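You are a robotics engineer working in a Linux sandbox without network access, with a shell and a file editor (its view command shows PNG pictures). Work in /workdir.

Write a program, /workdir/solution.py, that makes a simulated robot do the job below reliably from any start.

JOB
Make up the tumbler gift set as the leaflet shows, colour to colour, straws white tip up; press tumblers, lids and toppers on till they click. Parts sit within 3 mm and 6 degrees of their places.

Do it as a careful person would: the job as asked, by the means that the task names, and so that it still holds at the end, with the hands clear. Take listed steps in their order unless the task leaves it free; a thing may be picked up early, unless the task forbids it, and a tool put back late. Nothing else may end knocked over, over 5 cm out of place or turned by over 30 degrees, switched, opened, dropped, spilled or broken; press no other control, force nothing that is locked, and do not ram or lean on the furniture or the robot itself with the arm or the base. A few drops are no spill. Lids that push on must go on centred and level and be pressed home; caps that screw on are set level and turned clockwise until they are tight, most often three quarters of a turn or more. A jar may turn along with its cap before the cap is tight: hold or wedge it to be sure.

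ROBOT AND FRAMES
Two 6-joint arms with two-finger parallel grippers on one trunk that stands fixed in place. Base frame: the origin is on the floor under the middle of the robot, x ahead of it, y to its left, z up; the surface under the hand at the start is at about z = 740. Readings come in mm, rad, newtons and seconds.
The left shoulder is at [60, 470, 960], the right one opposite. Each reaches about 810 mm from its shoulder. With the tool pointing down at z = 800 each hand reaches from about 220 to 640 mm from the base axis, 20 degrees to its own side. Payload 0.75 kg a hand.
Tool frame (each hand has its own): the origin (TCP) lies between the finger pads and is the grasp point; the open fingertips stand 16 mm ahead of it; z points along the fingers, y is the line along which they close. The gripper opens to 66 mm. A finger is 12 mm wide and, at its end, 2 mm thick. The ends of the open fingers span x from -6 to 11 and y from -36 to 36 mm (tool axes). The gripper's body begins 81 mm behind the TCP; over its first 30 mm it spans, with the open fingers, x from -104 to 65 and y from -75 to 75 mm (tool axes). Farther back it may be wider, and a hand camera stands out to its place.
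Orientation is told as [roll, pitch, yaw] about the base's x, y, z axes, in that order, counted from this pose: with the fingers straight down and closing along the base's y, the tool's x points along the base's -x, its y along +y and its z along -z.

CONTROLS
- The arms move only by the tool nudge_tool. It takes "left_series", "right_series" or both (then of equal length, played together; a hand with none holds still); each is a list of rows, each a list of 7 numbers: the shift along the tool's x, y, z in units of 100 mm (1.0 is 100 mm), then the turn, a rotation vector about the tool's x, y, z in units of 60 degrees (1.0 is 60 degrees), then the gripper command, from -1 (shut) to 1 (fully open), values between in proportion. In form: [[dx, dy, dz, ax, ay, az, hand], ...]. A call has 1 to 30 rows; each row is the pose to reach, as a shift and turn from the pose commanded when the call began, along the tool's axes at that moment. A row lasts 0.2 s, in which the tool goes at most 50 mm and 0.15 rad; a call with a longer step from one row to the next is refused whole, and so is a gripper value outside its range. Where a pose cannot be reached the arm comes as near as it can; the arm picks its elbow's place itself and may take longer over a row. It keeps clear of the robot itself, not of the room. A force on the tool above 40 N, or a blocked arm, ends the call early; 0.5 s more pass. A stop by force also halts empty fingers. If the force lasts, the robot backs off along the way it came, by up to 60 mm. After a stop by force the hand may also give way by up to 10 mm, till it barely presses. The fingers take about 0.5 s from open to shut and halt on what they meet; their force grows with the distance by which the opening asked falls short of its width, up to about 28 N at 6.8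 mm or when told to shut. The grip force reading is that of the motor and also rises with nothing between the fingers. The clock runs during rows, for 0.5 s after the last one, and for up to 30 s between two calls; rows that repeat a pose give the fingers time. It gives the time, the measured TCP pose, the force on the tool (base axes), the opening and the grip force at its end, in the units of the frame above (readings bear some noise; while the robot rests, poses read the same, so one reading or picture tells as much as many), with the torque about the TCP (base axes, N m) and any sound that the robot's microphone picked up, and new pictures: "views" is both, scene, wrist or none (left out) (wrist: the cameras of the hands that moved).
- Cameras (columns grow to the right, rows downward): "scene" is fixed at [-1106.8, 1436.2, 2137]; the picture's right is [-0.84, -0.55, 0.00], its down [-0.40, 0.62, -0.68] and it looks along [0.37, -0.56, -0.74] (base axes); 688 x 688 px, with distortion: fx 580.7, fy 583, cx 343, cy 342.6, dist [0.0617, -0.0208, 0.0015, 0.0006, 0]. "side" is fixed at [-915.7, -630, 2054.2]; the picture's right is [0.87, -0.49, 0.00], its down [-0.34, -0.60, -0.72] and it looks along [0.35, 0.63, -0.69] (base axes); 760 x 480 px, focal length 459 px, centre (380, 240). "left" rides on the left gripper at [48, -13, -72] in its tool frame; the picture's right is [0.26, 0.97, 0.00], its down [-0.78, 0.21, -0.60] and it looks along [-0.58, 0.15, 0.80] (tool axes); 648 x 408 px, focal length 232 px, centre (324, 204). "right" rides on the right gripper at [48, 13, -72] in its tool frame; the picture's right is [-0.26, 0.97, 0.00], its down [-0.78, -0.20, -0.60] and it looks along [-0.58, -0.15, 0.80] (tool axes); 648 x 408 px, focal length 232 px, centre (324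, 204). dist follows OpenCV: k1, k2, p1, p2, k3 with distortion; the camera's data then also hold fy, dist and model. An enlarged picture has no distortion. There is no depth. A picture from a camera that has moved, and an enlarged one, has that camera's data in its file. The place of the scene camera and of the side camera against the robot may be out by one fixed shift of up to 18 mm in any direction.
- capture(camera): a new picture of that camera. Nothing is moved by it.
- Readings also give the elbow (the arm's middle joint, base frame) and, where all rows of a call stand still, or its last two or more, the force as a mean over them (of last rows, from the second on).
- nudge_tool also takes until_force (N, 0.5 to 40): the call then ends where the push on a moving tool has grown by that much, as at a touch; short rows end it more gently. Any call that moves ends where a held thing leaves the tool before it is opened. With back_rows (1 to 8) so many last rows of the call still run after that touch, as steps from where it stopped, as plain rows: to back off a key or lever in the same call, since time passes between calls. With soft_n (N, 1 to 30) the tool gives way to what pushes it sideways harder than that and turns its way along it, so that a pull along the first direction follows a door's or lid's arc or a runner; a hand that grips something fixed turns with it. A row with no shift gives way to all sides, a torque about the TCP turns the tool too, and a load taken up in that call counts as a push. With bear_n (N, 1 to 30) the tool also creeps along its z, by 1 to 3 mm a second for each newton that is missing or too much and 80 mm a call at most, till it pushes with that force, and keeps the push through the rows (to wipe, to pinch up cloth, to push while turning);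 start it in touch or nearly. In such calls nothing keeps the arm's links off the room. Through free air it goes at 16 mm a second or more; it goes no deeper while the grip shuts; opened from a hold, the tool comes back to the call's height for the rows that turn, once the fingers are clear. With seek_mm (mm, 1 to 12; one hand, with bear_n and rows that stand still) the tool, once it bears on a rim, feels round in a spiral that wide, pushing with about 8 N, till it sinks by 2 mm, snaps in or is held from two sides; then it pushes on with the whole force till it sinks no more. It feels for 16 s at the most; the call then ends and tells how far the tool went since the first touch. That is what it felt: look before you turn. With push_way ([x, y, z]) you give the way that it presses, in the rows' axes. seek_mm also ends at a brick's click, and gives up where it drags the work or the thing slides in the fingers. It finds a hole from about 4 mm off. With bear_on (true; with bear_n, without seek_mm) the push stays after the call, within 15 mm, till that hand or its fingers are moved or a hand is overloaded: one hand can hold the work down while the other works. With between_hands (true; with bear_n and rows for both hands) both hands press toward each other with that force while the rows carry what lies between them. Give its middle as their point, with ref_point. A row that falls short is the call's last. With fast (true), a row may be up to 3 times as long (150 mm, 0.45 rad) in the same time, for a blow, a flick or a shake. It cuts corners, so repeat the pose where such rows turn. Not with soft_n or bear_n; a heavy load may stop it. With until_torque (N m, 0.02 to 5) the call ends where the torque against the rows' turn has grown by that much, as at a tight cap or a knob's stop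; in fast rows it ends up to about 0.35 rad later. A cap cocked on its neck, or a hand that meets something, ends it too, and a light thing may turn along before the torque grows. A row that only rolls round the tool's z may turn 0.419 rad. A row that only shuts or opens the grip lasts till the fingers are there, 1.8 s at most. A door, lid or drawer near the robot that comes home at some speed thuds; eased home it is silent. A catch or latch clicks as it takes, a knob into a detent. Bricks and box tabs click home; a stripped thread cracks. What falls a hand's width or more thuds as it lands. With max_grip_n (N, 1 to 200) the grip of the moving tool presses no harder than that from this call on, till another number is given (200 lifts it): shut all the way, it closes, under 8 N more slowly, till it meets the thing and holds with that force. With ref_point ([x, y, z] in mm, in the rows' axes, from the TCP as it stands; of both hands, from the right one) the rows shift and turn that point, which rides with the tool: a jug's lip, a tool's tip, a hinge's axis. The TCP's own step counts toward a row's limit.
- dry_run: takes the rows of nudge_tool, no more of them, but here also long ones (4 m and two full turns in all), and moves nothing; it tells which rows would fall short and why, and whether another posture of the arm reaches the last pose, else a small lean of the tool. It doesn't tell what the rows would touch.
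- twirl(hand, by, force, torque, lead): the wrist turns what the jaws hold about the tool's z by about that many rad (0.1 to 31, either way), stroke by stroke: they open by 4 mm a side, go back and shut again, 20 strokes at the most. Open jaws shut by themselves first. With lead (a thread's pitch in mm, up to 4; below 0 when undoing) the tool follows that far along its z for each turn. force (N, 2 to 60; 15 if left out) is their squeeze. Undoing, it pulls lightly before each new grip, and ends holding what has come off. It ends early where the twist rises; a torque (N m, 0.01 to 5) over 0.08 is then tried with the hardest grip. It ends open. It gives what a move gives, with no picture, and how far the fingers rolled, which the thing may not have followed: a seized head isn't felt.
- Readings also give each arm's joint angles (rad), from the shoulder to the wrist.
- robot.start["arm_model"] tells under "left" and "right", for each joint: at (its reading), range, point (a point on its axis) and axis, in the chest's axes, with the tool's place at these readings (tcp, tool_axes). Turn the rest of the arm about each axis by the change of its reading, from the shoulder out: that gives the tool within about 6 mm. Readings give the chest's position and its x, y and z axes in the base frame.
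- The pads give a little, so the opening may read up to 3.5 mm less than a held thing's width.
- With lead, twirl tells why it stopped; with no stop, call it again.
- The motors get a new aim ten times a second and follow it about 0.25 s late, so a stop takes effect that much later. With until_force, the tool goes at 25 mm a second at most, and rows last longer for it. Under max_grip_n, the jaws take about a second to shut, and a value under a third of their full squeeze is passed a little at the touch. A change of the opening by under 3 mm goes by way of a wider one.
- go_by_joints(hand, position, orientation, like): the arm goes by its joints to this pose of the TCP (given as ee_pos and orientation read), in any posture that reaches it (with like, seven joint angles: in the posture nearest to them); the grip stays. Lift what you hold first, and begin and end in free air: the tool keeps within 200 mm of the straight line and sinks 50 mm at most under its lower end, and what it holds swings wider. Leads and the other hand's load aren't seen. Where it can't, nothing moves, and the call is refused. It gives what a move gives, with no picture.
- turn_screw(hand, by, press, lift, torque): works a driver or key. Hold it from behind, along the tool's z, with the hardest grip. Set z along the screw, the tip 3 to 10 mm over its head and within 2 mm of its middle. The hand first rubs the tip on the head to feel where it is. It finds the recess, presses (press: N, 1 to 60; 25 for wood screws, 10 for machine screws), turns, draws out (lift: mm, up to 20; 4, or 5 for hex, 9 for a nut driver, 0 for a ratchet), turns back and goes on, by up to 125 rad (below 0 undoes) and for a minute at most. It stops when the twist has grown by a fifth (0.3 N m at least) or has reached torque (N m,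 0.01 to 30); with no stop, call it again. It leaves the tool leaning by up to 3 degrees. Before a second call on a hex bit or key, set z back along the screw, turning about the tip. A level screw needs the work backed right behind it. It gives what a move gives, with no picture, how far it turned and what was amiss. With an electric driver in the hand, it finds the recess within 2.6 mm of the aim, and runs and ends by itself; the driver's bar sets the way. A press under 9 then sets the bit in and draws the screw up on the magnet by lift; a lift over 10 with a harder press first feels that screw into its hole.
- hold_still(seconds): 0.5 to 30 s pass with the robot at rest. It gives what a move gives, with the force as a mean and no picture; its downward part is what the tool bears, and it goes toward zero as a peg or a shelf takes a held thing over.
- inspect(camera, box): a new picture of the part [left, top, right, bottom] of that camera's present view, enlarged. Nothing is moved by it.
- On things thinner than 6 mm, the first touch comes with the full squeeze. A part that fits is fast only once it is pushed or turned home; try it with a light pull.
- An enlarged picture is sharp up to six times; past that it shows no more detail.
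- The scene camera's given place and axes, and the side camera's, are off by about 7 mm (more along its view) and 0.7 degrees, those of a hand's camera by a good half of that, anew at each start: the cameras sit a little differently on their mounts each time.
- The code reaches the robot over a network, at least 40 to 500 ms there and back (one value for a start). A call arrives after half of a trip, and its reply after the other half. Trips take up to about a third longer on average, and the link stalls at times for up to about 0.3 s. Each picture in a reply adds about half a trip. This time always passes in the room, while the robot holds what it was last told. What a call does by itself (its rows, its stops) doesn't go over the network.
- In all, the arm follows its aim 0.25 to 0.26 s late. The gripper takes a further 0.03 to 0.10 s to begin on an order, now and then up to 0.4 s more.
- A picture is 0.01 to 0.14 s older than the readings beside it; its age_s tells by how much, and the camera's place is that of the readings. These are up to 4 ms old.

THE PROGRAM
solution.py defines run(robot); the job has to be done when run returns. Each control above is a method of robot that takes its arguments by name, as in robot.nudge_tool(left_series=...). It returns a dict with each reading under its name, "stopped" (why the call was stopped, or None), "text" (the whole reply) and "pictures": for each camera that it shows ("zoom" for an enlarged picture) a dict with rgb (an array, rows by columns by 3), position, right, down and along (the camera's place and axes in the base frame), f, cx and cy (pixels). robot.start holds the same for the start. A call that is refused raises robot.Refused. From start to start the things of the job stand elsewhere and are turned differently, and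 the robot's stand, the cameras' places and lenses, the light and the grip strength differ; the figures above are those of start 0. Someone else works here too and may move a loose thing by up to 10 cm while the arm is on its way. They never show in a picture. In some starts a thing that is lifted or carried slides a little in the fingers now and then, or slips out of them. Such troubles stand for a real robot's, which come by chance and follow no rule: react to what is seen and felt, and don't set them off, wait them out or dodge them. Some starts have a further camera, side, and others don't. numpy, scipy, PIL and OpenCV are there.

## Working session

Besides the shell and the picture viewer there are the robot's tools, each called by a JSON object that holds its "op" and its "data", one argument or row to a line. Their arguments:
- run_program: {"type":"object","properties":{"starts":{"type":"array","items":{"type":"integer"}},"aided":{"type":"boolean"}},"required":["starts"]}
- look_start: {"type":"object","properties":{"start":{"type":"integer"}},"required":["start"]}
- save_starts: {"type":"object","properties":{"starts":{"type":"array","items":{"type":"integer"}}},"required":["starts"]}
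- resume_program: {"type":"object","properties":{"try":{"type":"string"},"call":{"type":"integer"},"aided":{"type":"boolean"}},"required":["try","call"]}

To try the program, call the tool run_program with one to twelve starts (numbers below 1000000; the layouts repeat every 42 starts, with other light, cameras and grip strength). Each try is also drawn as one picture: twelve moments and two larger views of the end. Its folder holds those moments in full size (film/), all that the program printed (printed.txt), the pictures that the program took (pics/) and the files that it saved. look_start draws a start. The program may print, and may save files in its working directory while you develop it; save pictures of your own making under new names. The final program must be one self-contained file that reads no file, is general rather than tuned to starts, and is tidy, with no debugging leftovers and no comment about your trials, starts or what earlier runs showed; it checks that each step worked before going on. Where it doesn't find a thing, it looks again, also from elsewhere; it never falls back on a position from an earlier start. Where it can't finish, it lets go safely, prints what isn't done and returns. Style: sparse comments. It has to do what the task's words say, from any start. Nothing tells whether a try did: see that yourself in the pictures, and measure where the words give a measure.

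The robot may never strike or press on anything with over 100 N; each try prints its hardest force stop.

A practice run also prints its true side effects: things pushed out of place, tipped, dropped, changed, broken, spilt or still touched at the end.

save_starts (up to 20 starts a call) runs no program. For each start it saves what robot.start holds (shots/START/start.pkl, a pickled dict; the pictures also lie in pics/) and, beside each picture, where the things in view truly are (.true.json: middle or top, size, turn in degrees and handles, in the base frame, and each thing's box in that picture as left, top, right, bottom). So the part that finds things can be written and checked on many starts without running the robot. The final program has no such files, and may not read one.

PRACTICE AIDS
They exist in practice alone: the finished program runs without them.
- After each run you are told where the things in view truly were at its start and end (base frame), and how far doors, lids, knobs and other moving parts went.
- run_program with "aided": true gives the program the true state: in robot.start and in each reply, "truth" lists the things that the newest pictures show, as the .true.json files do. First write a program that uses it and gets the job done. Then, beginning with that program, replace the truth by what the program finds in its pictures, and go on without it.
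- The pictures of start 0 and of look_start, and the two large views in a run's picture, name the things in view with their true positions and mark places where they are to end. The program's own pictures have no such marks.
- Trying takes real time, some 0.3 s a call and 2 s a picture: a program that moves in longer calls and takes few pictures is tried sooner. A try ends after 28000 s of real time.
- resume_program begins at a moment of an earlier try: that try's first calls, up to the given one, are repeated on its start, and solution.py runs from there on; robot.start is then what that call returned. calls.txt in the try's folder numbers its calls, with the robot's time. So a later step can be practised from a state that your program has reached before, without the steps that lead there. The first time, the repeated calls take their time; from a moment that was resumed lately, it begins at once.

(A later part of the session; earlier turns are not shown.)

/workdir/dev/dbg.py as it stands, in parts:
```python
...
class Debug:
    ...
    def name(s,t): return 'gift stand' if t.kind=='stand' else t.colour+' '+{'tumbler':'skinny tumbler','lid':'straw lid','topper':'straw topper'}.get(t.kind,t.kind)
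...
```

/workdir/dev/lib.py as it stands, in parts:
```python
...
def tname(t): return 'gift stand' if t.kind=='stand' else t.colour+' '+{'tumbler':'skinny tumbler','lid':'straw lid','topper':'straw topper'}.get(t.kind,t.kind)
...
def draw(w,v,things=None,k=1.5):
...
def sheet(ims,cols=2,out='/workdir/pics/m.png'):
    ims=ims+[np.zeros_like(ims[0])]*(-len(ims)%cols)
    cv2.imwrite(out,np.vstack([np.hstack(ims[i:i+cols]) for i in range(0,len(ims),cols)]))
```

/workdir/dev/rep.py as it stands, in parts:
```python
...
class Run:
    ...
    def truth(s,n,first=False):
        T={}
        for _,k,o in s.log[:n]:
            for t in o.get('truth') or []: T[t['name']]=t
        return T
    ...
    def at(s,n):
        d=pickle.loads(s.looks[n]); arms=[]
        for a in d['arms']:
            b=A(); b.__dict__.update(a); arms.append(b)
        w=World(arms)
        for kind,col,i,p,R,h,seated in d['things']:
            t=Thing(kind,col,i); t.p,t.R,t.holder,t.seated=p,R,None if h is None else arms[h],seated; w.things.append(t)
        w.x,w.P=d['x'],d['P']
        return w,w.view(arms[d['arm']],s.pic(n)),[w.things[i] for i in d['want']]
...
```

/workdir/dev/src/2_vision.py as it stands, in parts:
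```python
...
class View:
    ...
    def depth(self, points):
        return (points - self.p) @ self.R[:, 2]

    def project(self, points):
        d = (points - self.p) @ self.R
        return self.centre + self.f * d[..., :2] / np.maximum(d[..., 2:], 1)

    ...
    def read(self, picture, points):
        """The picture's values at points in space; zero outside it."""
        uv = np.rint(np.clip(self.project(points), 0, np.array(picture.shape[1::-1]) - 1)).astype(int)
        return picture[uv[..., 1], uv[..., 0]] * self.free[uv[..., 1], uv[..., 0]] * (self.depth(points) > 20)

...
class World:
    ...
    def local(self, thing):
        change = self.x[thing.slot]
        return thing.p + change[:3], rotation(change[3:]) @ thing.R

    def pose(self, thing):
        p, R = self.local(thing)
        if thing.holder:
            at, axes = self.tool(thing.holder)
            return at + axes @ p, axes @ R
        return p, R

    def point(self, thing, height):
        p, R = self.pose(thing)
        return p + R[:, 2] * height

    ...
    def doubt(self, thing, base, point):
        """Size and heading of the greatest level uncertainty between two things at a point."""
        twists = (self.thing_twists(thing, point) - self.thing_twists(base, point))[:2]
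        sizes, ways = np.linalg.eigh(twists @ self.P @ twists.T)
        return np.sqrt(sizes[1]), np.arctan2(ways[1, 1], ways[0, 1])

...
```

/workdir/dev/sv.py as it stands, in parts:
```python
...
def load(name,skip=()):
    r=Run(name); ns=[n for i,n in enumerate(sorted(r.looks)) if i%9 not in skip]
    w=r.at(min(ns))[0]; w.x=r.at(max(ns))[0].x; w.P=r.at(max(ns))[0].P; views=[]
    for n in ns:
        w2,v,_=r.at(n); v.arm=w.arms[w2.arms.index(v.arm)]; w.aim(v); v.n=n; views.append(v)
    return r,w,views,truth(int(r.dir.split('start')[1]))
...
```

View /workdir/runs/009_start4/film.png

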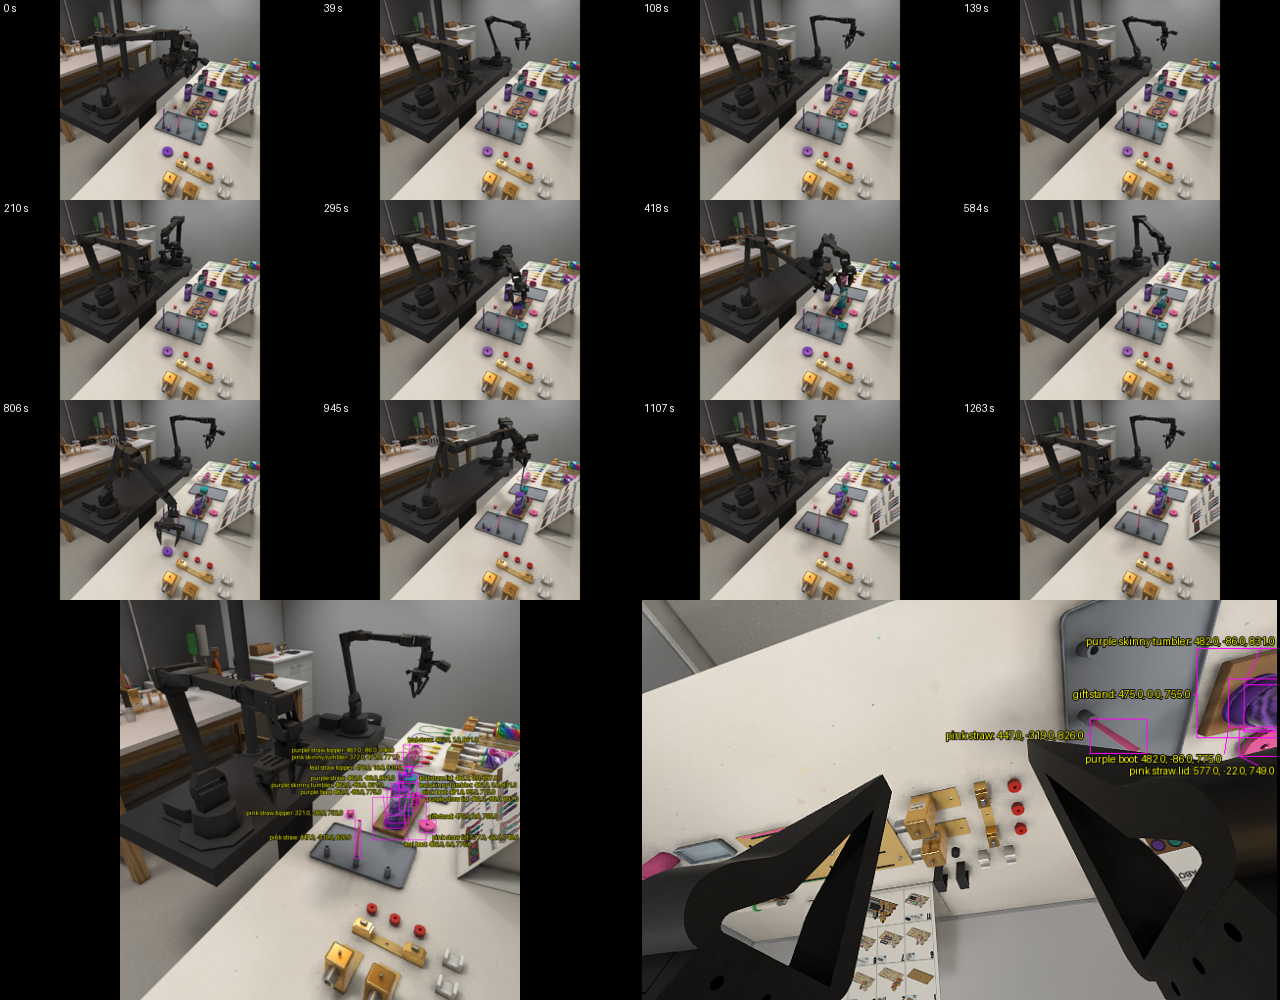

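```bash
cd /workdir; for s in 4 2; do echo == $s; awk '/topper: (left|right) cost/{f=1} f{print}' runs/009_start$s/notes.txt | grep -v "travel" | sed -e 's/  */ /g' -e "s/'F', //" -e 's/TRUE//' | cut -c1-230; done
```

```text
== 4
[502] teal topper: left cost 2.3 tilt 40 yaw -60 None None
[505] look l f456 teal topper 90 0.51 2
[507] look l f428 teal topper 90 0.48 2
[507] servo [2. 0.3 3. ]
[509] look l f405 teal topper 95 0.57 4
[509] servo [ 0.9 -1.6 -0.4]
[510] servo [ 0.1 0.3 -1. ]
[511] gap 21.1 ([-5.9, 12.9, 0.8], 33.5)
[513] look l f232 teal topper 44 0.75 3
[515] look l f232 teal straw 32 0.78 1 | teal topper 43 0.95 6
[515] observe cost 5.2 doubt 1.1 at 118
[517] look l f418 teal straw 49 0.61 1 | teal topper 78 0.87 1
[518] look r f974 teal straw 43 0.47 1 | teal topper 50 0.58 4
[518] observe cost 6.1 doubt 0.8 at -148
[520] look l f434 teal straw 49 0.59 0 | teal topper 77 0.52 18
[521] look r f1028 teal straw 45 0.60 0 | teal topper 65 0.66 8
[523] look l f477 teal straw 49 0.51 0 | teal topper 86 0.55 7
[524] look r f1125 teal straw 49 0.71 1 | teal topper 69 0.88 19
[525] servo [-0.4 -0. -0.6]
[526] above est off [-0.5 -0.1 12.9] lean [0.2 0. ] ([0.1, -0.2, -0.6], 33.0) 21.1  [478.0, 14.0, 953.0] z[939.0, 967.0] tilt 6 base [482.0, 0.0, 861.0] z[778.0, 943.0] t0
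[528] in est off [0.9 0.1 4.2] lean [-0.2 -0.1] ([2.6, -1.8, -0.6], 33.5) 21.1  [479.0, 15.0, 944.0] z[930.0, 958.0] tilt 6 base [482.0, 0.0, 861.0] z[778.0, 943.0] t0
[530] down est off [ 0.6 -0.1 -1.1] lean [-0.2 0. ] ([6.0, -5.6, 1.0], 33.0) 21.1  [479.0, 14.0, 939.0] z[925.0, 952.0] tilt 6 base [482.0, 0.0, 861.0] z[778.0, 943.0] t1
[531] pushed [ 0.8 17.1 14.4 -36.5 16.7 3.4] ([0.5, 0.6, 6.9], 33.1)
[533] pressed est off [ -1.2 2.2 -13.1] lean [ 0.6 -0.9] ([2.5, -2.7, -4.3], 32.4) 21.0  [477.0, 16.0, 927.0] z[913.0, 941.0] tilt 5 base [482.0, 1.0, 861.0] z[778.0, 943.0] t0
[534] pushed [ 3.8 4.5 5.1 -44.9 21. 2. ] ([-0.6, 0.3, 16.5], 33.3)
[536] pressed est off [ -3.8 2.9 -17.4] lean [ 1.1 -1.5] ([-5.1, 3.6, -2.6], 33.1) 21.0  [475.0, 16.0, 923.0] z[910.0, 936.0] tilt 2 base [482.0, 1.0, 861.0] z[778.0, 943.0] t0
[540] pushed [ 3.5 -4.3 0.1 -48. 18.6 2.3] ([0.7, -1.0, 19.7], 25.1)
[542] pressed est off [-2.8 -0.5 -8.5] lean [ 0.6 -0.6] ([-0.6, 0.9, 0.8], 25.4) 0.0  [476.0, 16.0, 919.0] z[906.0, 931.0] tilt 0 base [482.0, 1.0, 861.0] z[778.0, 943.0] t0
[545] look l f506 teal straw 14 0.43 1 !! | teal topper 83 0.00 0 !!
[546] look r f1129 teal straw 17 1.00 6 | teal topper 89 0.06 1 !!
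[547] left est off [0. 0. 0.] lean [-0. -0.] ([0.7, 0.3, 0.4], 0.1) 39.0  [476.0, 16.0, 919.0] z[906.0, 931.0] tilt 0 base [482.0, 1.0, 861.0] z[778.0, 943.0] t0
[547] MISHAP teal topper: the teal topper is not where it was
[558] found teal topper 0.61 [ 723. -150. 742.]
[558] teal topper: right cost 20.3 tilt 50 yaw 20 None None
[560] look r f412 teal topper 90 0.00 0 !!
[560] MISHAP teal topper: the teal topper is not where it was
[611] MISHAP teal topper: the teal topper was not found
[614] purple topper: right cost 2.9 tilt 10 yaw -40 None None
[617] look r f536 purple topper 89 0.54 3
[619] look r f461 purple topper 92 0.57 1
[619] servo [-0.6 -0.2 -2. ]
[621] look r f407 purple topper 93 0.57 4
[621] servo [ 1.7 -0.2 -0.4]
[622] servo [ 1.4 -0.3 0.4]
[623] gap 21.5 ([0.3, 0.4, 0.4], 33.3)
[625] look r f232 purple topper 37 0.92 2
[627] look r f232 purple straw 28 0.54 0 | purple topper 40 0.88 0
[627] observe cost 5.2 doubt 0.8 at -150
[629] look r f475 purple straw 45 0.62 0 | purple topper 79 0.77 1
[630] look l f994 purple straw 43 0.72 0 | purple topper 40 0.70 2
[630] observe cost 6.9 doubt 0.8 at 117
[632] look r f487 purple straw 46 0.63 1 | purple topper 80 0.76 3
[633] look l f1006 purple straw 45 0.51 0 | purple topper 53 0.49 2
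[635] look r f463 purple straw 36 0.83 0 | purple topper 70 0.54 14
[636] look l f1153 purple straw 52 0.56 3 | purple topper 66 0.53 1
[637] servo [ 0.2 0.4 -0.3]
[638] above est off [ 0.2 0.4 13.2] lean [0.1 0. ] ([0.0, 0.8, -0.9], 33.7) 21.5  [482.0, -85.0, 961.0] z[947.0, 975.0] tilt 6 base [483.0, -86.0, 861.0] z[778.0, 943.0] t0
[640] in est off [0.8 0.9 5.5] lean [-0.2 -0.2] ([5.3, 5.2, 1.6], 32.9) 21.5  [483.0, -85.0, 953.0] z[939.0, 967.0] tilt 6 base [482.0, -86.0, 861.0] z[778.0, 943.0] t2
[642] down est off [ 0.2 0.7 -0.9] lean [-0.1 -0.2] ([6.5, 5.9, 1.7], 33.1) 21.5  [483.0, -85.0, 946.0] z[932.0, 960.0] tilt 6 base [482.0, -86.0, 861.0] z[778.0, 943.0] t1
[643] pushed [ 0.6 -0.6 7.7 0.7 2.9 0.5] ([6.0, 4.8, 14.4], 33.1)
[645] pressed est off [-0.8 0.1 -1.8] lean [-0. -0.2] ([-4.0, -4.4, -4.0], 33.2) 21.5  [482.0, -85.0, 946.0] z[932.0, 960.0] tilt 6 base [482.0, -86.0, 861.0] z[778.0, 943.0] t1
[646] TEXT None ['heard: snap']
[646] pushed [-0.7 -2.9 7.8 5.6 6.7 -2.7] ([5.7, 5.1, 19.7], 33.0)
[648] pressed est off [-1.8 -0.2 -1.7] lean [ 0.1 -0.2] click ([-5.5, -4.0, -1.8], 32.6) 21.5  [480.0, -86.0, 946.0] z[932.0, 959.0] tilt 3 base [481.0, -86.0, 861.0] z[778.0, 943.0] t0
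[651] look r f512 purple straw 0 0.00 0 !! | purple topper 61 0.59 3
[652] look l f1137 purple straw 25 0.64 3 | purple topper 93 0.49 3
[653] left est off [-2. 0.2 1.6] lean [ 2.4 -1.6] click ([-4.4, -3.4, -4.1], 0.2) 39.4  [481.0, -86.0, 946.0] z[933.0, 958.0] tilt 0 base [482.0, -86.0, 861.0] z[778.0, 943.0] t0
== 2
[431] purple topper: right cost 0.5 tilt 20 yaw 0 None None
[434] look r f487 purple topper 92 0.57 6
[436] look r f430 purple topper 95 0.58 2
[436] servo [-1.1 -1.1 -2.4]
[438] look r f381 purple topper 91 0.65 3
[438] servo [ 0.9 0.1 -1. ]
[439] gap 20.9 ([-0.5, -1.2, -0.7], 32.6)
[441] look r f232 purple topper 36 1.00 2
[443] look r f232 purple straw 30 0.60 1 | purple topper 36 1.00 0
[443] observe cost 5.2 doubt 1.0 at -150
[445] look r f428 purple straw 46 0.59 3 | purple topper 68 0.90 1
[446] look l f927 purple straw 43 0.65 3 | purple topper 52 0.62 3
[446] observe cost 7.3 doubt 0.8 at 121
[449] look r f442 purple straw 48 0.56 0 | purple topper 66 0.45 11
[450] look l f932 purple straw 47 0.72 1 | purple topper 56 0.43 1 !!
[452] look r f436 purple straw 41 0.83 1 | purple topper 72 0.83 4
[453] look l f1050 purple straw 51 0.75 2 | purple topper 56 0.50 2
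[454] servo [-1. -0.7 0. ]
[455] servo [ 0.1 0. -0.2]
[456] above est off [ 0.1 0. 13.3] lean [-0. 0.] ([4.3, 4.2, 1.8], 33.3) 20.9  [460.0, -35.0, 959.0] z[946.0, 971.0] tilt 0 base [458.0, -36.0, 861.0] z[778.0, 943.0] t0
[458] in est off [1.8 1.5 9.4] lean [-0.5 -0.4] ([-0.1, 0.2, 3.2], 33.1) 20.9  [461.0, -33.0, 955.0] z[942.0, 968.0] tilt 0 base [459.0, -35.0, 860.0] z[778.0, 943.0] t1
[460] look r f431 purple straw 45 0.73 0 | purple topper 70 0.91 20
[461] look l f1039 purple straw 51 0.75 2 | purple topper 59 0.51 2
[462] servo [ 0.7 0.7 -1.4]
[463] servo [-0.3 -0.6 -0.2]
[464] above est off [-0.4 -0.6 13.3] lean [0.4 0.1] ([-6.7, -7.0, -4.3], 32.7) 20.9  [457.0, -37.0, 960.0] z[947.0, 973.0] tilt 0 base [458.0, -36.0, 861.0] z[778.0, 943.0] t0
[466] in est off [-0.8 0.7 5.8] lean [-0.1 -0.1] ([-3.3, -3.0, -1.3], 32.9) 20.9  [457.0, -36.0, 952.0] z[940.0, 965.0] tilt 1 base [458.0, -36.0, 861.0] z[778.0, 943.0] t0
[467] TEXT None ['heard: snap']
[468] down est off [ 1. 1. -1.1] lean [-0.1 -0.3] click ([9.7, 11.1, 3.1], 33.0) 20.9  [459.0, -36.0, 945.0] z[933.0, 958.0] tilt 0 base [458.0, -36.0, 860.0] z[778.0, 943.0] t0
[471] look r f466 purple straw 0 0.00 0 !! | purple topper 66 0.61 1
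[472] look l f1050 purple straw 25 0.80 1 | purple topper 93 0.37 2 !!
[473] left est off [-0.3 -0.3 2. ] lean [ 0.2 -0.4] click ([3.3, 3.1, -0.1], 0.0) 39.0  [458.0, -36.0, 946.0] z[933.0, 958.0] tilt 0 base [458.0, -36.0, 861.0] z[778.0, 943.0] t0
[473] teal topper: right cost 5.8 tilt 40 yaw -70 None None
[478] look r f425 teal topper 92 0.71 7
[480] look r f401 teal topper 90 0.73 1
[480] servo [-0.8 -0.6 -0.1]
[482] look r f371 teal topper 91 0.80 2
[482] servo [ 0.7 -1.8 1.3]
[483] servo [-1.5 1.2 0.9]
[485] gap 20.5 ([-0.8, -0.7, -0.6], 32.9)
[487] look r f232 teal topper 43 0.93 2
[490] look r f232 teal straw 32 0.53 0 | teal topper 42 0.90 0
[490] observe cost 4.9 doubt 1.0 at -136
[492] look r f399 teal straw 49 0.57 0 | teal topper 71 0.90 0
[493] look l f927 teal straw 43 0.67 1 | teal topper 55 0.55 3
[493] observe cost 7.2 doubt 0.8 at 128
[495] look r f415 teal straw 50 0.60 0 | teal topper 67 0.46 11
[496] look l f790 teal straw 44 0.68 0 | teal topper 85 0.53 10
[498] look r f428 teal straw 49 0.45 0 !! | teal topper 69 0.49 1
[499] look l f829 teal straw 47 0.72 3 | teal topper 86 0.58 7
[500] servo [ 0.1 -0.1 0.4]
[501] above est off [ 0.2 -0.1 13.9] lean [-0.3 -0. ] click ([0.9, 1.8, -1.1], 33.1) 20.5  [453.0, 46.0, 957.0] z[944.0, 971.0] tilt 4 base [456.0, 52.0, 861.0] z[778.0, 943.0] t0
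[503] in est off [ 2. 1.5 11.6] lean [-0.5 -0.7] ([2.7, 3.0, 1.7], 32.9) 20.5  [455.0, 48.0, 955.0] z[941.0, 969.0] tilt 5 base [457.0, 52.0, 861.0] z[778.0, 943.0] t1
[505] look r f438 teal straw 49 0.41 1 !! | teal topper 80 0.86 5
[506] look l f825 teal straw 47 0.72 0 | teal topper 86 0.63 11
[507] servo [-0.3 -1.2 -1.4]
[508] servo [-0.3 -0.5 -0.5]
[509] above est off [-0.3 -0.5 13. ] lean [0.2 0.1] ([0.1, 0.1, -0.7], 33.3) 20.5  [454.0, 45.0, 957.0] z[943.0, 970.0] tilt 3 base [456.0, 52.0, 861.0] z[778.0, 943.0] t0
[511] in est off [ 1.5 2.1 12.2] lean [-0.4 -0.7] ([0.4, -0.4, 2.5], 32.4) 20.5  [455.0, 47.0, 955.0] z[942.0, 968.0] tilt 4 base [457.0, 52.0, 860.0] z[778.0, 943.0] t1
[513] look r f446 teal straw 49 0.41 1 !! | teal topper 79 0.87 7
[514] look l f829 teal straw 47 0.72 0 | teal topper 87 0.78 21
[515] servo [-0.3 0.1 1.2]
[516] above est off [-0.2 0.2 14.8] lean [-0.2 -0.2] ([-1.4, -2.2, -1.9], 33.5) 20.5  [453.0, 42.0, 957.0] z[943.0, 971.0] tilt 4 base [456.0, 51.0, 861.0] z[778.0, 943.0] t0
[518] in est off [ 1.7 2.1 13.9] lean [-0.7 -0.7] ([4.9, 5.8, 5.7], 32.8) 20.5  [455.0, 45.0, 956.0] z[942.0, 969.0] tilt 3 base [457.0, 53.0, 860.0] z[778.0, 943.0] t1
[518] MISHAP teal topper: the teal topper does not go in
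[524] look r f232 teal straw 30 0.60 0 | teal topper 42 0.95 13
[524] observe cost 4.2 doubt 1.1 at -168
[526] look r f446 teal straw 45 0.67 0 | teal topper 81 0.86 0
[527] look l f950 teal straw 40 0.68 1 | teal topper 70 0.40 3 !!
[527] observe cost 4.8 doubt 7.3 at 50
[529] look r f446 teal straw 45 0.64 0 | teal topper 82 0.87 0
[530] look l f936 teal straw 43 0.58 1 | teal topper 52 0.56 3
[532] look r f422 teal straw 49 0.49 0 | teal topper 67 0.48 5
[533] look l f1062 teal straw 49 0.65 2 | teal topper 59 0.46 0
[534] servo [0.5 0.9 0.5]
[535] above est off [ 0.4 0.9 14. ] lean [ 0.1 -0.1] ([2.5, 3.0, 0.5], 32.9) 20.1  [457.0, 52.0, 959.0] z[946.0, 972.0] tilt 2 base [456.0, 52.0, 861.0] z[778.0, 943.0] t0
[537] in est off [-0.1 -0.7 4.1] lean [0.1 0.2] ([2.0, 2.1, -0.1], 32.3) 20.1  [456.0, 51.0, 949.0] z[936.0, 962.0] tilt 2 base [457.0, 52.0, 861.0] z[778.0, 943.0] t0
[538] TEXT None ['heard: snap']
[539] down est off [0.8 1.9 1.2] lean [-0.3 -0.7] click ([8.8, 12.0, 3.5], 33.2) 20.1  [456.0, 53.0, 945.0] z[933.0, 958.0] tilt 1 base [457.0, 53.0, 860.0] z[778.0, 943.0] t0
[542] look r f443 teal straw 11 0.64 1 | teal topper 79 0.59 7
[543] look l f1062 teal straw 25 0.16 0 !! | teal topper 91 0.37 21 !!
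[544] left est off [-2.5 -2.4 4. ] lean [1.6 1.9] click ([-1.5, -2.1, -1.8], 0.1) 39.4  [457.0, 53.0, 946.0] z[933.0, 958.0] tilt 0 base [457.0, 52.0, 861.0] z[778.0, 943.0] t0
[544] pink topper: right cost 7.7 tilt 50 yaw -40 None None
[548] look r f383 pink topper 81 0.67 8
[550] look r f378 pink topper 92 0.88 5
[550] servo [ 1.6 -0.2 1.4]
[552] look r f375 pink topper 94 0.87 4
[552] servo [ 0.9 0. -1. ]
[553] gap 20.2 ([1.1, 1.6, 0.1], 33.0)
[555] look r f232 pink topper 45 0.98 7
[558] look r f232 pink straw 34 0.62 1 | pink topper 46 0.91 1
[558] observe cost 4.8 doubt 1.3 at 64
[560] look r f378 pink straw 49 0.63 0 | pink topper 73 0.93 0
[561] look l f962 pink straw 46 0.52 1 | pink topper 54 0.09 2 !!
[561] observe cost 5.1 doubt 6.7 at 70
[563] look r f376 pink straw 49 0.65 1 | pink topper 70 0.94 0
[564] look l f985 pink straw 45 0.64 0 | pink topper 49 0.02 0 !!
[566] look r f375 pink straw 49 0.69 0 | pink topper 70 0.90 0
[567] look l f1080 pink straw 49 0.67 2 | pink topper 56 0.16 2 !!
[568] servo [-0.1 2. 1.8]
[569] servo [-0.7 1.1 6.6]
[570] servo [0.6 0.8 0.2]
[571] above est off [ 0.6 0.9 13.7] lean [ 0.1 -0.4] click ([11.3, 14.0, 1.9], 32.7) 20.2  [460.0, 145.0, 956.0] z[943.0, 969.0] tilt 3 base [456.0, 137.0, 861.0] z[778.0, 943.0] t0
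[573] in est off [-0.1 1.2 13.6] lean [-0.3 -0.9] ([0.1, -0.1, 1.5], 32.4) 20.2  [459.0, 146.0, 956.0] z[943.0, 969.0] tilt 4 base [455.0, 137.0, 861.0] z[778.0, 943.0] t0
[575] look r f375 pink straw 49 0.69 0 | pink topper 71 0.90 0
[576] look l f1074 pink straw 49 0.71 0 | pink topper 65 0.48 4
[577] servo [ 0.4 0. -2.9]
[578] servo [-0.6 0.1 -2.7]
[579] servo [ 1.8 -0.4 -3.1]
[580] servo [0.1 0. 0.8]
[581] above est off [ 0.1 -0. 14.3] lean [-0.2 0.2] ([-2.4, -3.7, -2.6], 32.5) 20.2  [457.0, 137.0, 961.0] z[947.0, 974.0] tilt 4 base [456.0, 137.0, 861.0] z[778.0, 943.0] t0
[583] in est off [-0. -1.7 1.7] lean [0.2 0.5] ([-3.2, -5.1, -3.5], 32.6) 20.2  [456.0, 135.0, 948.0] z[935.0, 961.0] tilt 3 base [456.0, 136.0, 861.0] z[778.0, 943.0] t1
[585] down est off [1.1 0.6 1.2] lean [ 0.1 -0.2] ([-4.4, -4.7, -1.4], 32.4) 20.2  [457.0, 137.0, 948.0] z[934.0, 961.0] tilt 4 base [457.0, 138.0, 861.0] z[778.0, 943.0] t1
[586] TEXT None ['heard: snap']
[586] pushed [ 3.6 -2.2 1.8 -29.2 15.3 3.6] ([5.8, 9.2, 14.0], 32.7)
[587] TEXT stopped in row 3 (right hand): the held thing left the tool; the commanded pose is now the measured one ['stopped in row 3 (right hand): the held thing left the tool; the commanded pose is now the measured one']
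[587] MISHAP pink topper: the right arm was stopped: stopped in row 3 (right hand): the held thing left the tool; the commanded pose is now the measured one
[640] MISHAP pink topper: the pink topper was not found
[691] MISHAP pink topper: the pink topper was not found
```

```bash
cd /workdir; sed -i 's/        w.x,w.P=d/        for t,g in zip(w.things,d["grasped"]): t.grasped=g\n        w.x,w.P=d/' dev/rep.py; K=1 python3 dev/rep.py 009_4 509 515 517 518 520 521 523 524
```

```text
509 [('teal topper', Fit(seen=95, share=np.float64(0.5684210526315789), surprise=np.float64(3.5204514632607107)))]
515 [('teal straw', Fit(seen=32, share=np.float64(0.78125), surprise=np.float64(0.5689086735774674))), ('teal topper', Fit(seen=43, share=np.float64(0.9534883720930233), surprise=np.float64(6.162096455535949)))]
517 [('teal straw', Fit(seen=49, share=np.float64(0.6122448979591837), surprise=np.float64(0.7410068253946939))), ('teal topper', Fit(seen=78, share=np.float64(0.8717948717948718), surprise=np.float64(1.2762780840923738)))]
518 [('teal straw', Fit(seen=43, share=np.float64(0.46511627906976744), surprise=np.float64(0.8750191498877171))), ('teal topper', Fit(seen=43, share=np.float64(0.0), surprise=np.float64(0.0)))]
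520 [('teal straw', Fit(seen=49, share=np.float64(0.5918367346938775), surprise=np.float64(0.07129422765667241))), ('teal topper', Fit(seen=77, share=np.float64(0.5194805194805194), surprise=np.float64(18.496856000010773)))]
521 [('teal straw', Fit(seen=45, share=np.float64(0.6), surprise=np.float64(0.1285540613887905))), ('teal topper', Fit(seen=62, share=np.float64(0.3225806451612903), surprise=np.float64(1.4070023467360286)))]
523 [('teal straw', Fit(seen=49, share=np.float64(0.5102040816326531), surprise=np.float64(0.16648204719686044))), ('teal topper', Fit(seen=77, share=np.float64(0.025974025974025976), surprise=np.float64(0.4121019525092387)))]
524 [('teal straw', Fit(seen=49, share=np.float64(0.7142857142857143), surprise=np.float64(1.3077759577884667))), ('teal topper', Fit(seen=62, share=np.float64(0.1935483870967742), surprise=np.float64(10.77275821463246)))]
```

View /workdir/pics/m.png

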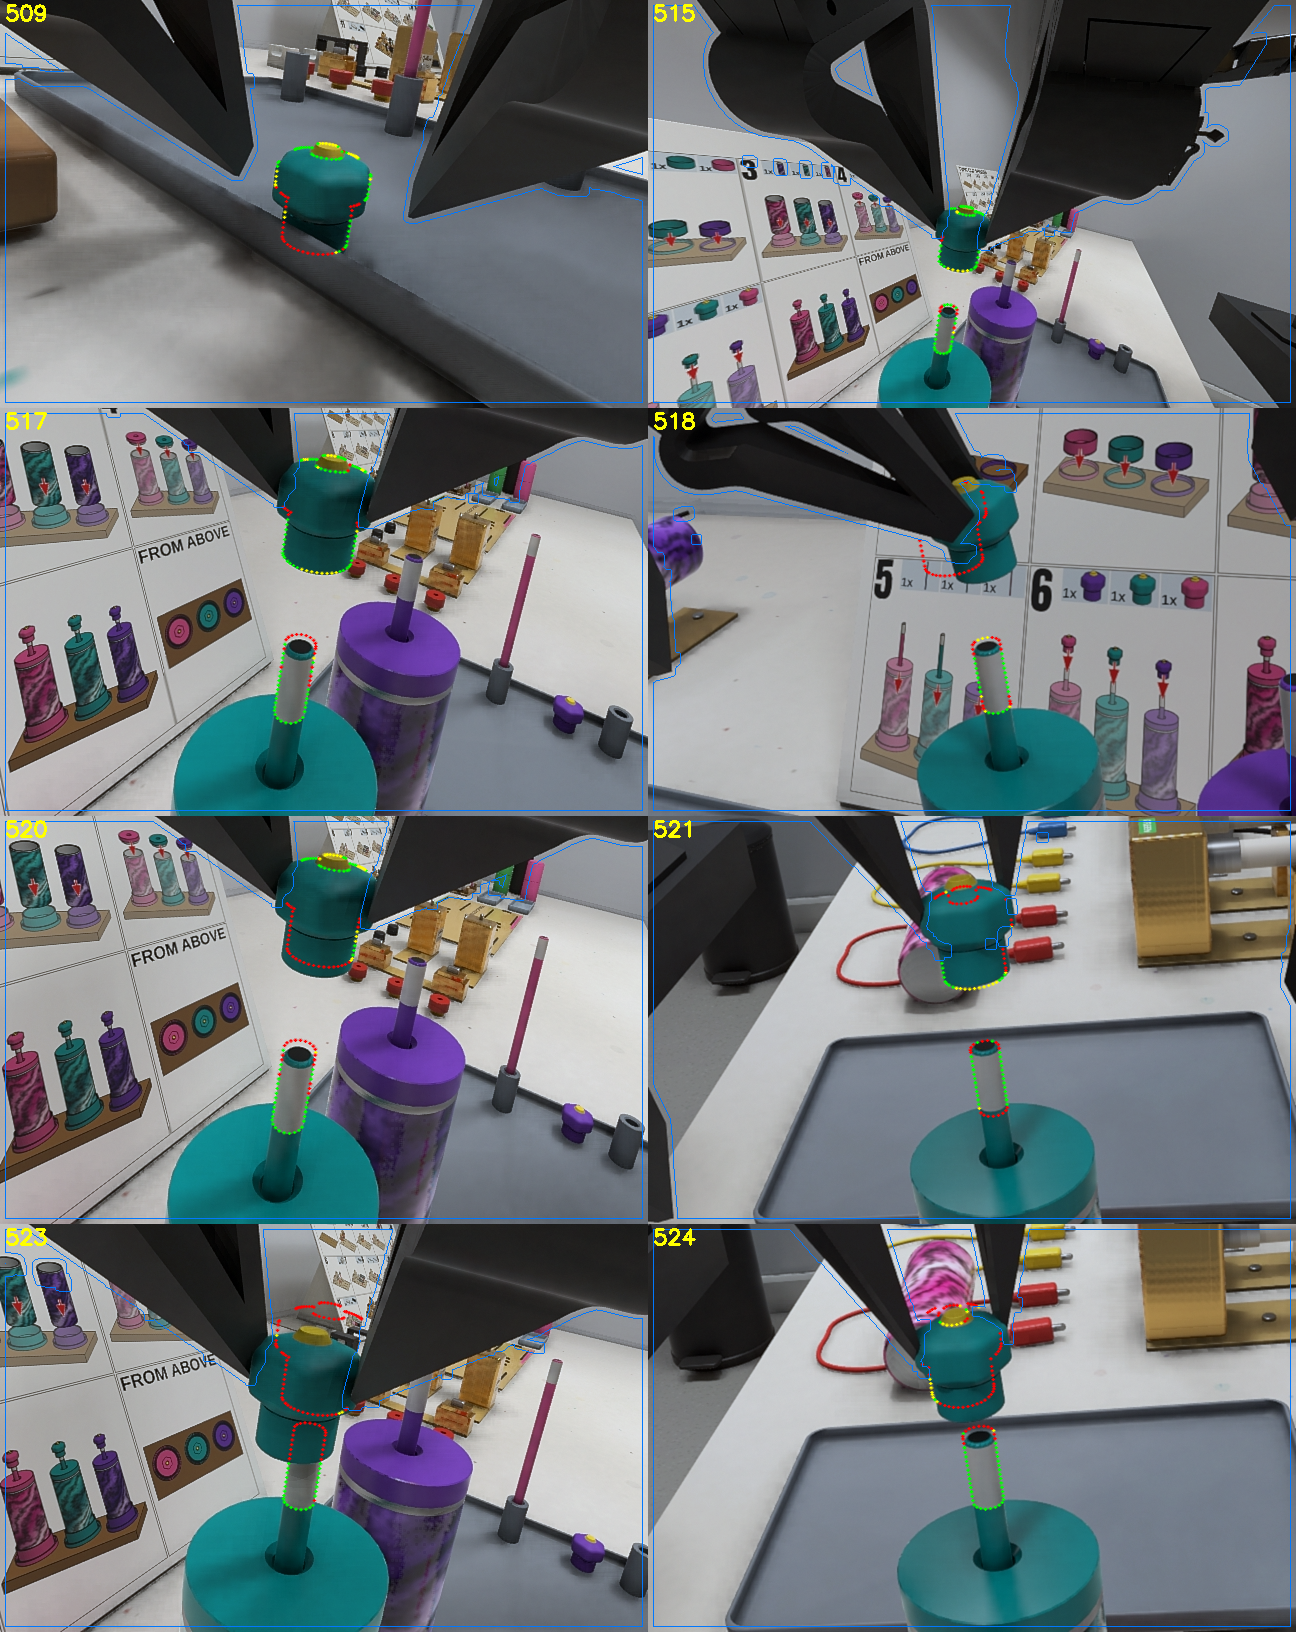

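```bash
cd /workdir; cat > dev/tr.py <<'E'
# trace: estimate vs truth at each look
import sys; _a=sys.argv; sys.argv=['x']; __name__='x'
exec(open('/workdir/dev/rep.py').read())
np.set_printoptions(precision=1)
def tc(T,t):
    a=T.get(tname(t)); 
    return None if a is None else np.array(a['centre'],float)
def ec(w,t): return w.point(t,t.height/2)
r=Run(_a[1]); lo,hi=int(_a[2]),int(_a[3])
for n in sorted(r.looks):
    if lo<=n<=hi:
        w,v,ts=r.at(n); T=r.truth(n); s=f'{n} {v.arm.name[0]} f{v.f:.0f} '
        for t in ts:
            if t.kind!='stand' and tc(T,t) is not None: s+=f'| {t} err {ec(w,t)-tc(T,t)} '+(f'local {w.local(t)[0]+w.local(t)[1][:,2]*t.grasped} ' if t.holder else '')
        if len(ts)==2 and ts[1].holder: s+=f' doubt {w.doubt(ts[1],ts[0],w.pose(ts[1])[0])[0]:.1f}'
        print(s)
E
python3 dev/tr.py 009_4 500 530; K=1 python3 - <<'E'
import sys; sys.argv=['x']; __name__='x'
exec(open('/workdir/dev/rep.py').read())
r=Run('009_4'); ims=[]
for n in (513,515,517,518):
    w,v,ts=r.at(n); ims.append(draw(w,v,None,1.0))
sheet(ims,2)
E
```

```text
500 r f470 | purple lid err [-7.6 -0.5 -0.4] | purple straw err [-8.6  0.5 -0.9] 
501 l f1112 | purple lid err [-7.6 -0.6 -0.4] | purple straw err [-8.  -0.5 -1.1] 
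505 l f456 | teal topper err [-7.3  0.3  2.3] 
507 l f428 | teal topper err [-7.6 -0.3  3.1] 
509 l f405 | teal topper err [-8.1  0.4  3. ] 
513 l f232 | teal topper err [-8.   0.8  1.8] local [ 2.6  0.  12.5] 
515 l f232 | teal straw err [-7.1 -0.2 -0.2] | teal topper err [-8.7  3.   2.2] local [ 3.3 -0.5 11.3]  doubt 1.9
517 l f418 | teal straw err [-7.3 -0.3 -0.3] | teal topper err [-10.8   5.5   2.6] local [ 5.3 -0.9  9. ]  doubt 1.0
518 r f974 | teal straw err [-7.2 -0.5 -0.3] | teal topper err [-11.    6.    2.7] local [ 5.7 -1.1  8.4]  doubt 0.8
520 l f434 | teal straw err [-7.2 -0.4 -0.2] | teal topper err [-8.2 -1.3 -0.4] local [ 1.5 -1.3 16.1]  doubt 0.7
521 r f1028 | teal straw err [-7.2 -0.2 -0.2] | teal topper err [-7.1 -0.8 -0. ] local [ 1.1 -0.1 15.2]  doubt 0.4
523 l f477 | teal straw err [-7.2 -0.3 -0.3] | teal topper err [ -4.4 -11.3   4.2] local [-9.5 -0.8 18.6]  doubt 2.1
524 r f1125 | teal straw err [-7.2 -0.3 -0.3] | teal topper err [-8.8  2.3  1.2] local [ 3.1 -0.5 12.1]  doubt 1.5
```

View /workdir/pics/m.png

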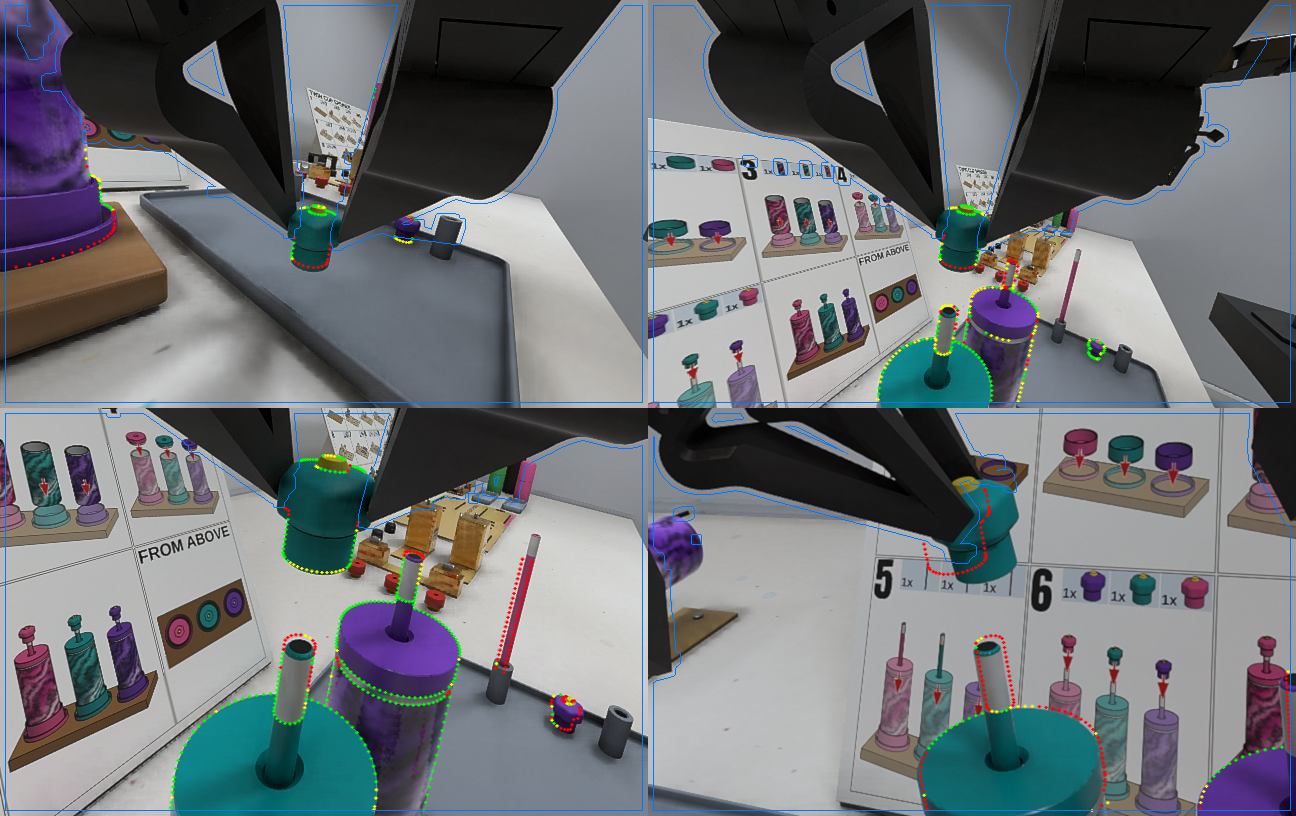

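```bash
cd /workdir; python3 - <<'E'
import sys; sys.argv=['x']; __name__='x'
exec(open('/workdir/dev/rep.py').read())
ims=[]
for run,ns in (('009_4',(652,651,636,630)),('009_2',(472,543,499,446))):
  r=Run(run)
  for n in ns:
    w,v,ts=r.at(n); t=ts[1]; c=v.project(w.point(t,5)); s=v.f/v.depth(w.point(t,5)); h=int(27*s)
    M=np.array([[-200/h,0,200+c[0]*200/h],[0,-200/h,200+c[1]*200/h]])
    ims.append(cv2.warpAffine(np.clip(v.image*1.2,0,255).astype(np.uint8),M,(400,400),flags=cv2.INTER_CUBIC)[...,::-1].copy())
sheet(ims,4)
E
python3 - <<'E'
import json,glob
for f in glob.glob('/workdir/shots/4/pics/*scene.true.json'):
    for t in json.load(open(f))['things']:
        if 'teal' in t['name']: print(t)
E
```

```text
{'name': 'teal boot', 'centre': [565.0, 292.0, 757.0], 'size': [60.0, 60.0, 26.0], 'yaw': -97.0, 'tilt': 0, 'foot_top_z': [744.0, 770.0], 'box': [544, 307, 574, 328]}
{'name': 'teal straw', 'centre': [542.0, -313.0, 826.0], 'size': [8.0, 8.0, 165.0], 'yaw': -86.0, 'tilt': 0, 'foot_top_z': [744.0, 909.0], 'box': [459, 396, 474, 463]}
{'name': 'teal skinny tumbler', 'centre': [386.0, 262.0, 809.0], 'size': [54.0, 53.0, 130.0], 'yaw': -146.0, 'tilt': 0, 'foot_top_z': [744.0, 874.0], 'box': [471, 257, 500, 313]}
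{'name': 'teal straw lid', 'centre': [555.0, -197.0, 753.0], 'size': [54.0, 54.0, 18.0], 'yaw': 55.0, 'tilt': 0, 'foot_top_z': [744.0, 762.0], 'box': [474, 421, 506, 447]}
{'name': 'teal straw topper', 'centre': [379.0, -176.0, 756.0], 'size': [24.0, 24.0, 25.0], 'yaw': -83.0, 'tilt': 0, 'foot_top_z': [744.0, 769.0], 'box': [399, 387, 409, 403]}
```

View /workdir/pics/m.png

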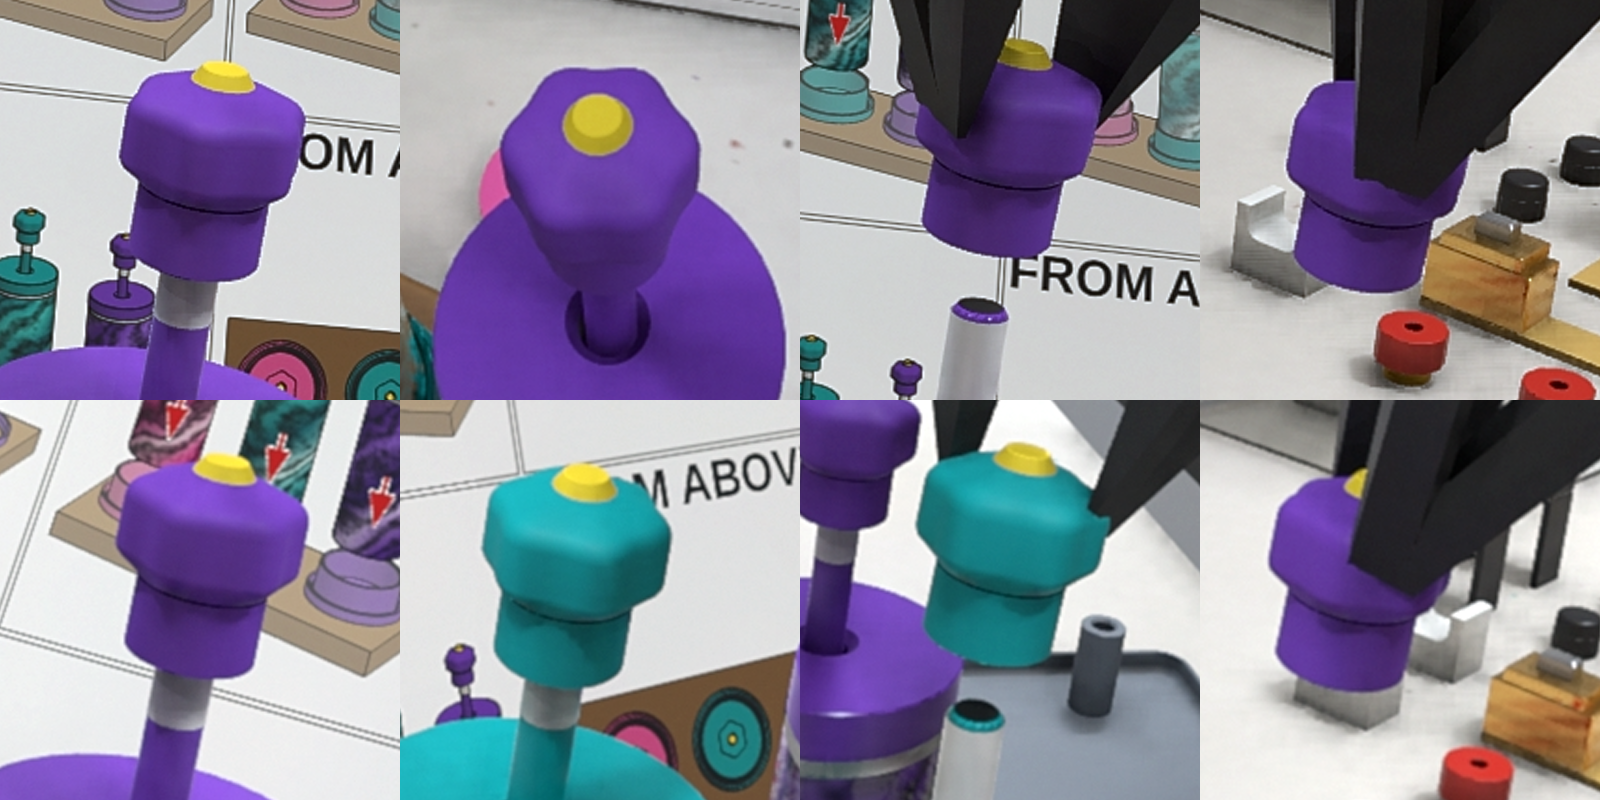

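```bash
cd /workdir; cat > dev/nt.sh <<'E'
#!/bin/bash
# nt.sh RUN from to
d=$(ls -d /workdir/runs/${1/_/_start}); awk -v a=$2 -v b=$3 '{n=substr($1,2)+0} n>=a&&n<=b' $d/notes.txt | grep -v "${4:-travel}" | sed -e 's/  */ /g' -e "s/'F', //" -e 's/TRUE//' -e 's/; the commanded pose.*//' | cut -c1-200
E
chmod +x dev/nt.sh; grep -h -e MISHAP -e found runs/009_start11/notes.txt | cut -c1-120 | tail -8; n=$(grep "MISHAP teal lid" runs/009_start11/notes.txt | head -1 | tr -d '[' | cut -d']' -f1); dev/nt.sh 009_11 $((n-4)) $((n+22)); n=$(grep "MISHAP pink straw" runs/009_start11/notes.txt | head -1 | tr -d '[' | cut -d']' -f1); dev/nt.sh 009_11 $((n-32)) $((n+12))
```

```text
[44]   found purple tumbler 0.33 [354. 399. 742.]
[44]   found purple topper 0.70 [ 495. -297.  742.]
[251] MISHAP teal lid: the teal lid is not where it was
[260]   found teal lid 0.76 [ 462. -525.  742.]
[419] MISHAP pink straw: the pink straw is not where it was
[471] MISHAP pink straw: the pink straw was not found
[522] MISHAP pink straw: the pink straw was not found
[595] MISHAP teal topper: the teal topper does not go in
[247] look l f664 purple boot 16 0.94 5 | purple tumbler 193 0.83 2
[248] left est off [-0.4 0.6 -0.1] lean [0.2 0. ] click ([-4.8, -4.2, -2.3], 0.0) 66.1  [480.0, -95.0, 831.0] z[766.0, 896.0] tilt 0 base [480.0, -95.0, 775.0] z[762.0, 788.0] t0
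[248] teal lid: right cost 2.2 tilt 20 yaw -70 None None
[251] look r f507 teal lid 86 0.00 0 !!
[251] MISHAP teal lid: the teal lid is not where it was
[260] found teal lid 0.76 [ 462. -525. 742.]
[260] teal lid: right cost 4.3 tilt 30 yaw -60 None None
[262] look r f481 teal lid 86 0.87 0
[264] look r f438 teal lid 86 0.88 0
[264] servo [-0.4 1.1 0.4]
[266] look r f411 teal lid 86 0.85 0
[266] servo [1. 0.1 0.3]
[267] gap 52.0 ([3.6, 0.0, -0.5], 30.6)
[269] look r f232 teal lid 60 0.98 0
[271] look r f232 teal tumbler 109 0.79 1 | teal lid 61 1.00 0
[271] observe cost 5.1 doubt 0.7 at -136
[273] look r f455 teal tumbler 118 0.81 0 | teal lid 69 0.99 0
[389] look r f418 pink straw 59 0.56 0
[391] look r f412 pink straw 72 0.56 1
[391] servo [ 1. -0.6 -0.4]
[393] look r f404 pink straw 81 0.63 1
[393] servo [-0.7 0.1 2.1]
[394] gap 6.8 ([-0.4, 0.1, 0.2], 31.3)
[396] look r f232 pink straw 38 0.76 0
[399] look r f232 pink lid 0 0.00 0 !! | pink straw 38 0.76 0
[399] observe cost 3.0 doubt 6.5 at -146
[401] look r f468 pink lid 0 0.00 0 !! | pink straw 51 0.67 0
[402] look l f834 pink lid 78 0.99 1 | pink straw 35 0.97 6
[402] observe cost 5.7 doubt 1.1 at 118
[404] look r f461 pink lid 0 0.00 0 !! | pink straw 46 0.67 0
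[405] look l f666 pink lid 78 0.99 1 | pink straw 32 0.97 1
[407] look r f446 pink lid 0 0.00 0 !! | pink straw 43 0.70 0
[408] look l f794 pink lid 77 1.00 1 | pink straw 24 1.00 0
[409] servo [ 0.2 0.1 -0.2]
[410] above est off [ 0.8 -0.1 131.3] lean [-0.2 0.1] ([3.3, 6.2, 0.9], 30.9) 6.8  [473.0, 75.0, 992.0] z[909.0, 1074.0] tilt 0 base [473.0, 75.0, 897.0] z[888.0, 906.0] t0
[412] in est off [ -0.1 -1.8 121.3] lean [0.2 0.2] ([-5.5, -9.3, -5.5], 31.2) 6.8  [473.0, 74.0, 982.0] z[900.0, 1065.0] tilt 0 base [472.0, 74.0, 898.0] z[888.0, 907.0] t0
[414] down est off [-0. 1.6 0.5] lean [ 0. -0.1] ([3.8, 5.8, 0.8], 31.2) 6.8  [472.0, 77.0, 861.0] z[779.0, 944.0] tilt 0 base [472.0, 76.0, 897.0] z[888.0, 907.0] t0
[417] look r f412 pink lid 42 0.98 1 | pink straw 52 0.33 0 !!
[418] look l f867 pink lid 79 1.00 1 | pink straw 52 0.40 0 !!
[419] left est off [0. 0. 0.] lean [-0. -0.] ([1.7, 4.4, -1.0], 0.0) 23.7  [472.0, 76.0, 861.0] z[778.0, 943.0] tilt 0 base [472.0, 75.0, 897.0] z[888.0, 906.0] t0
[419] MISHAP pink straw: the pink straw is not where it was
```

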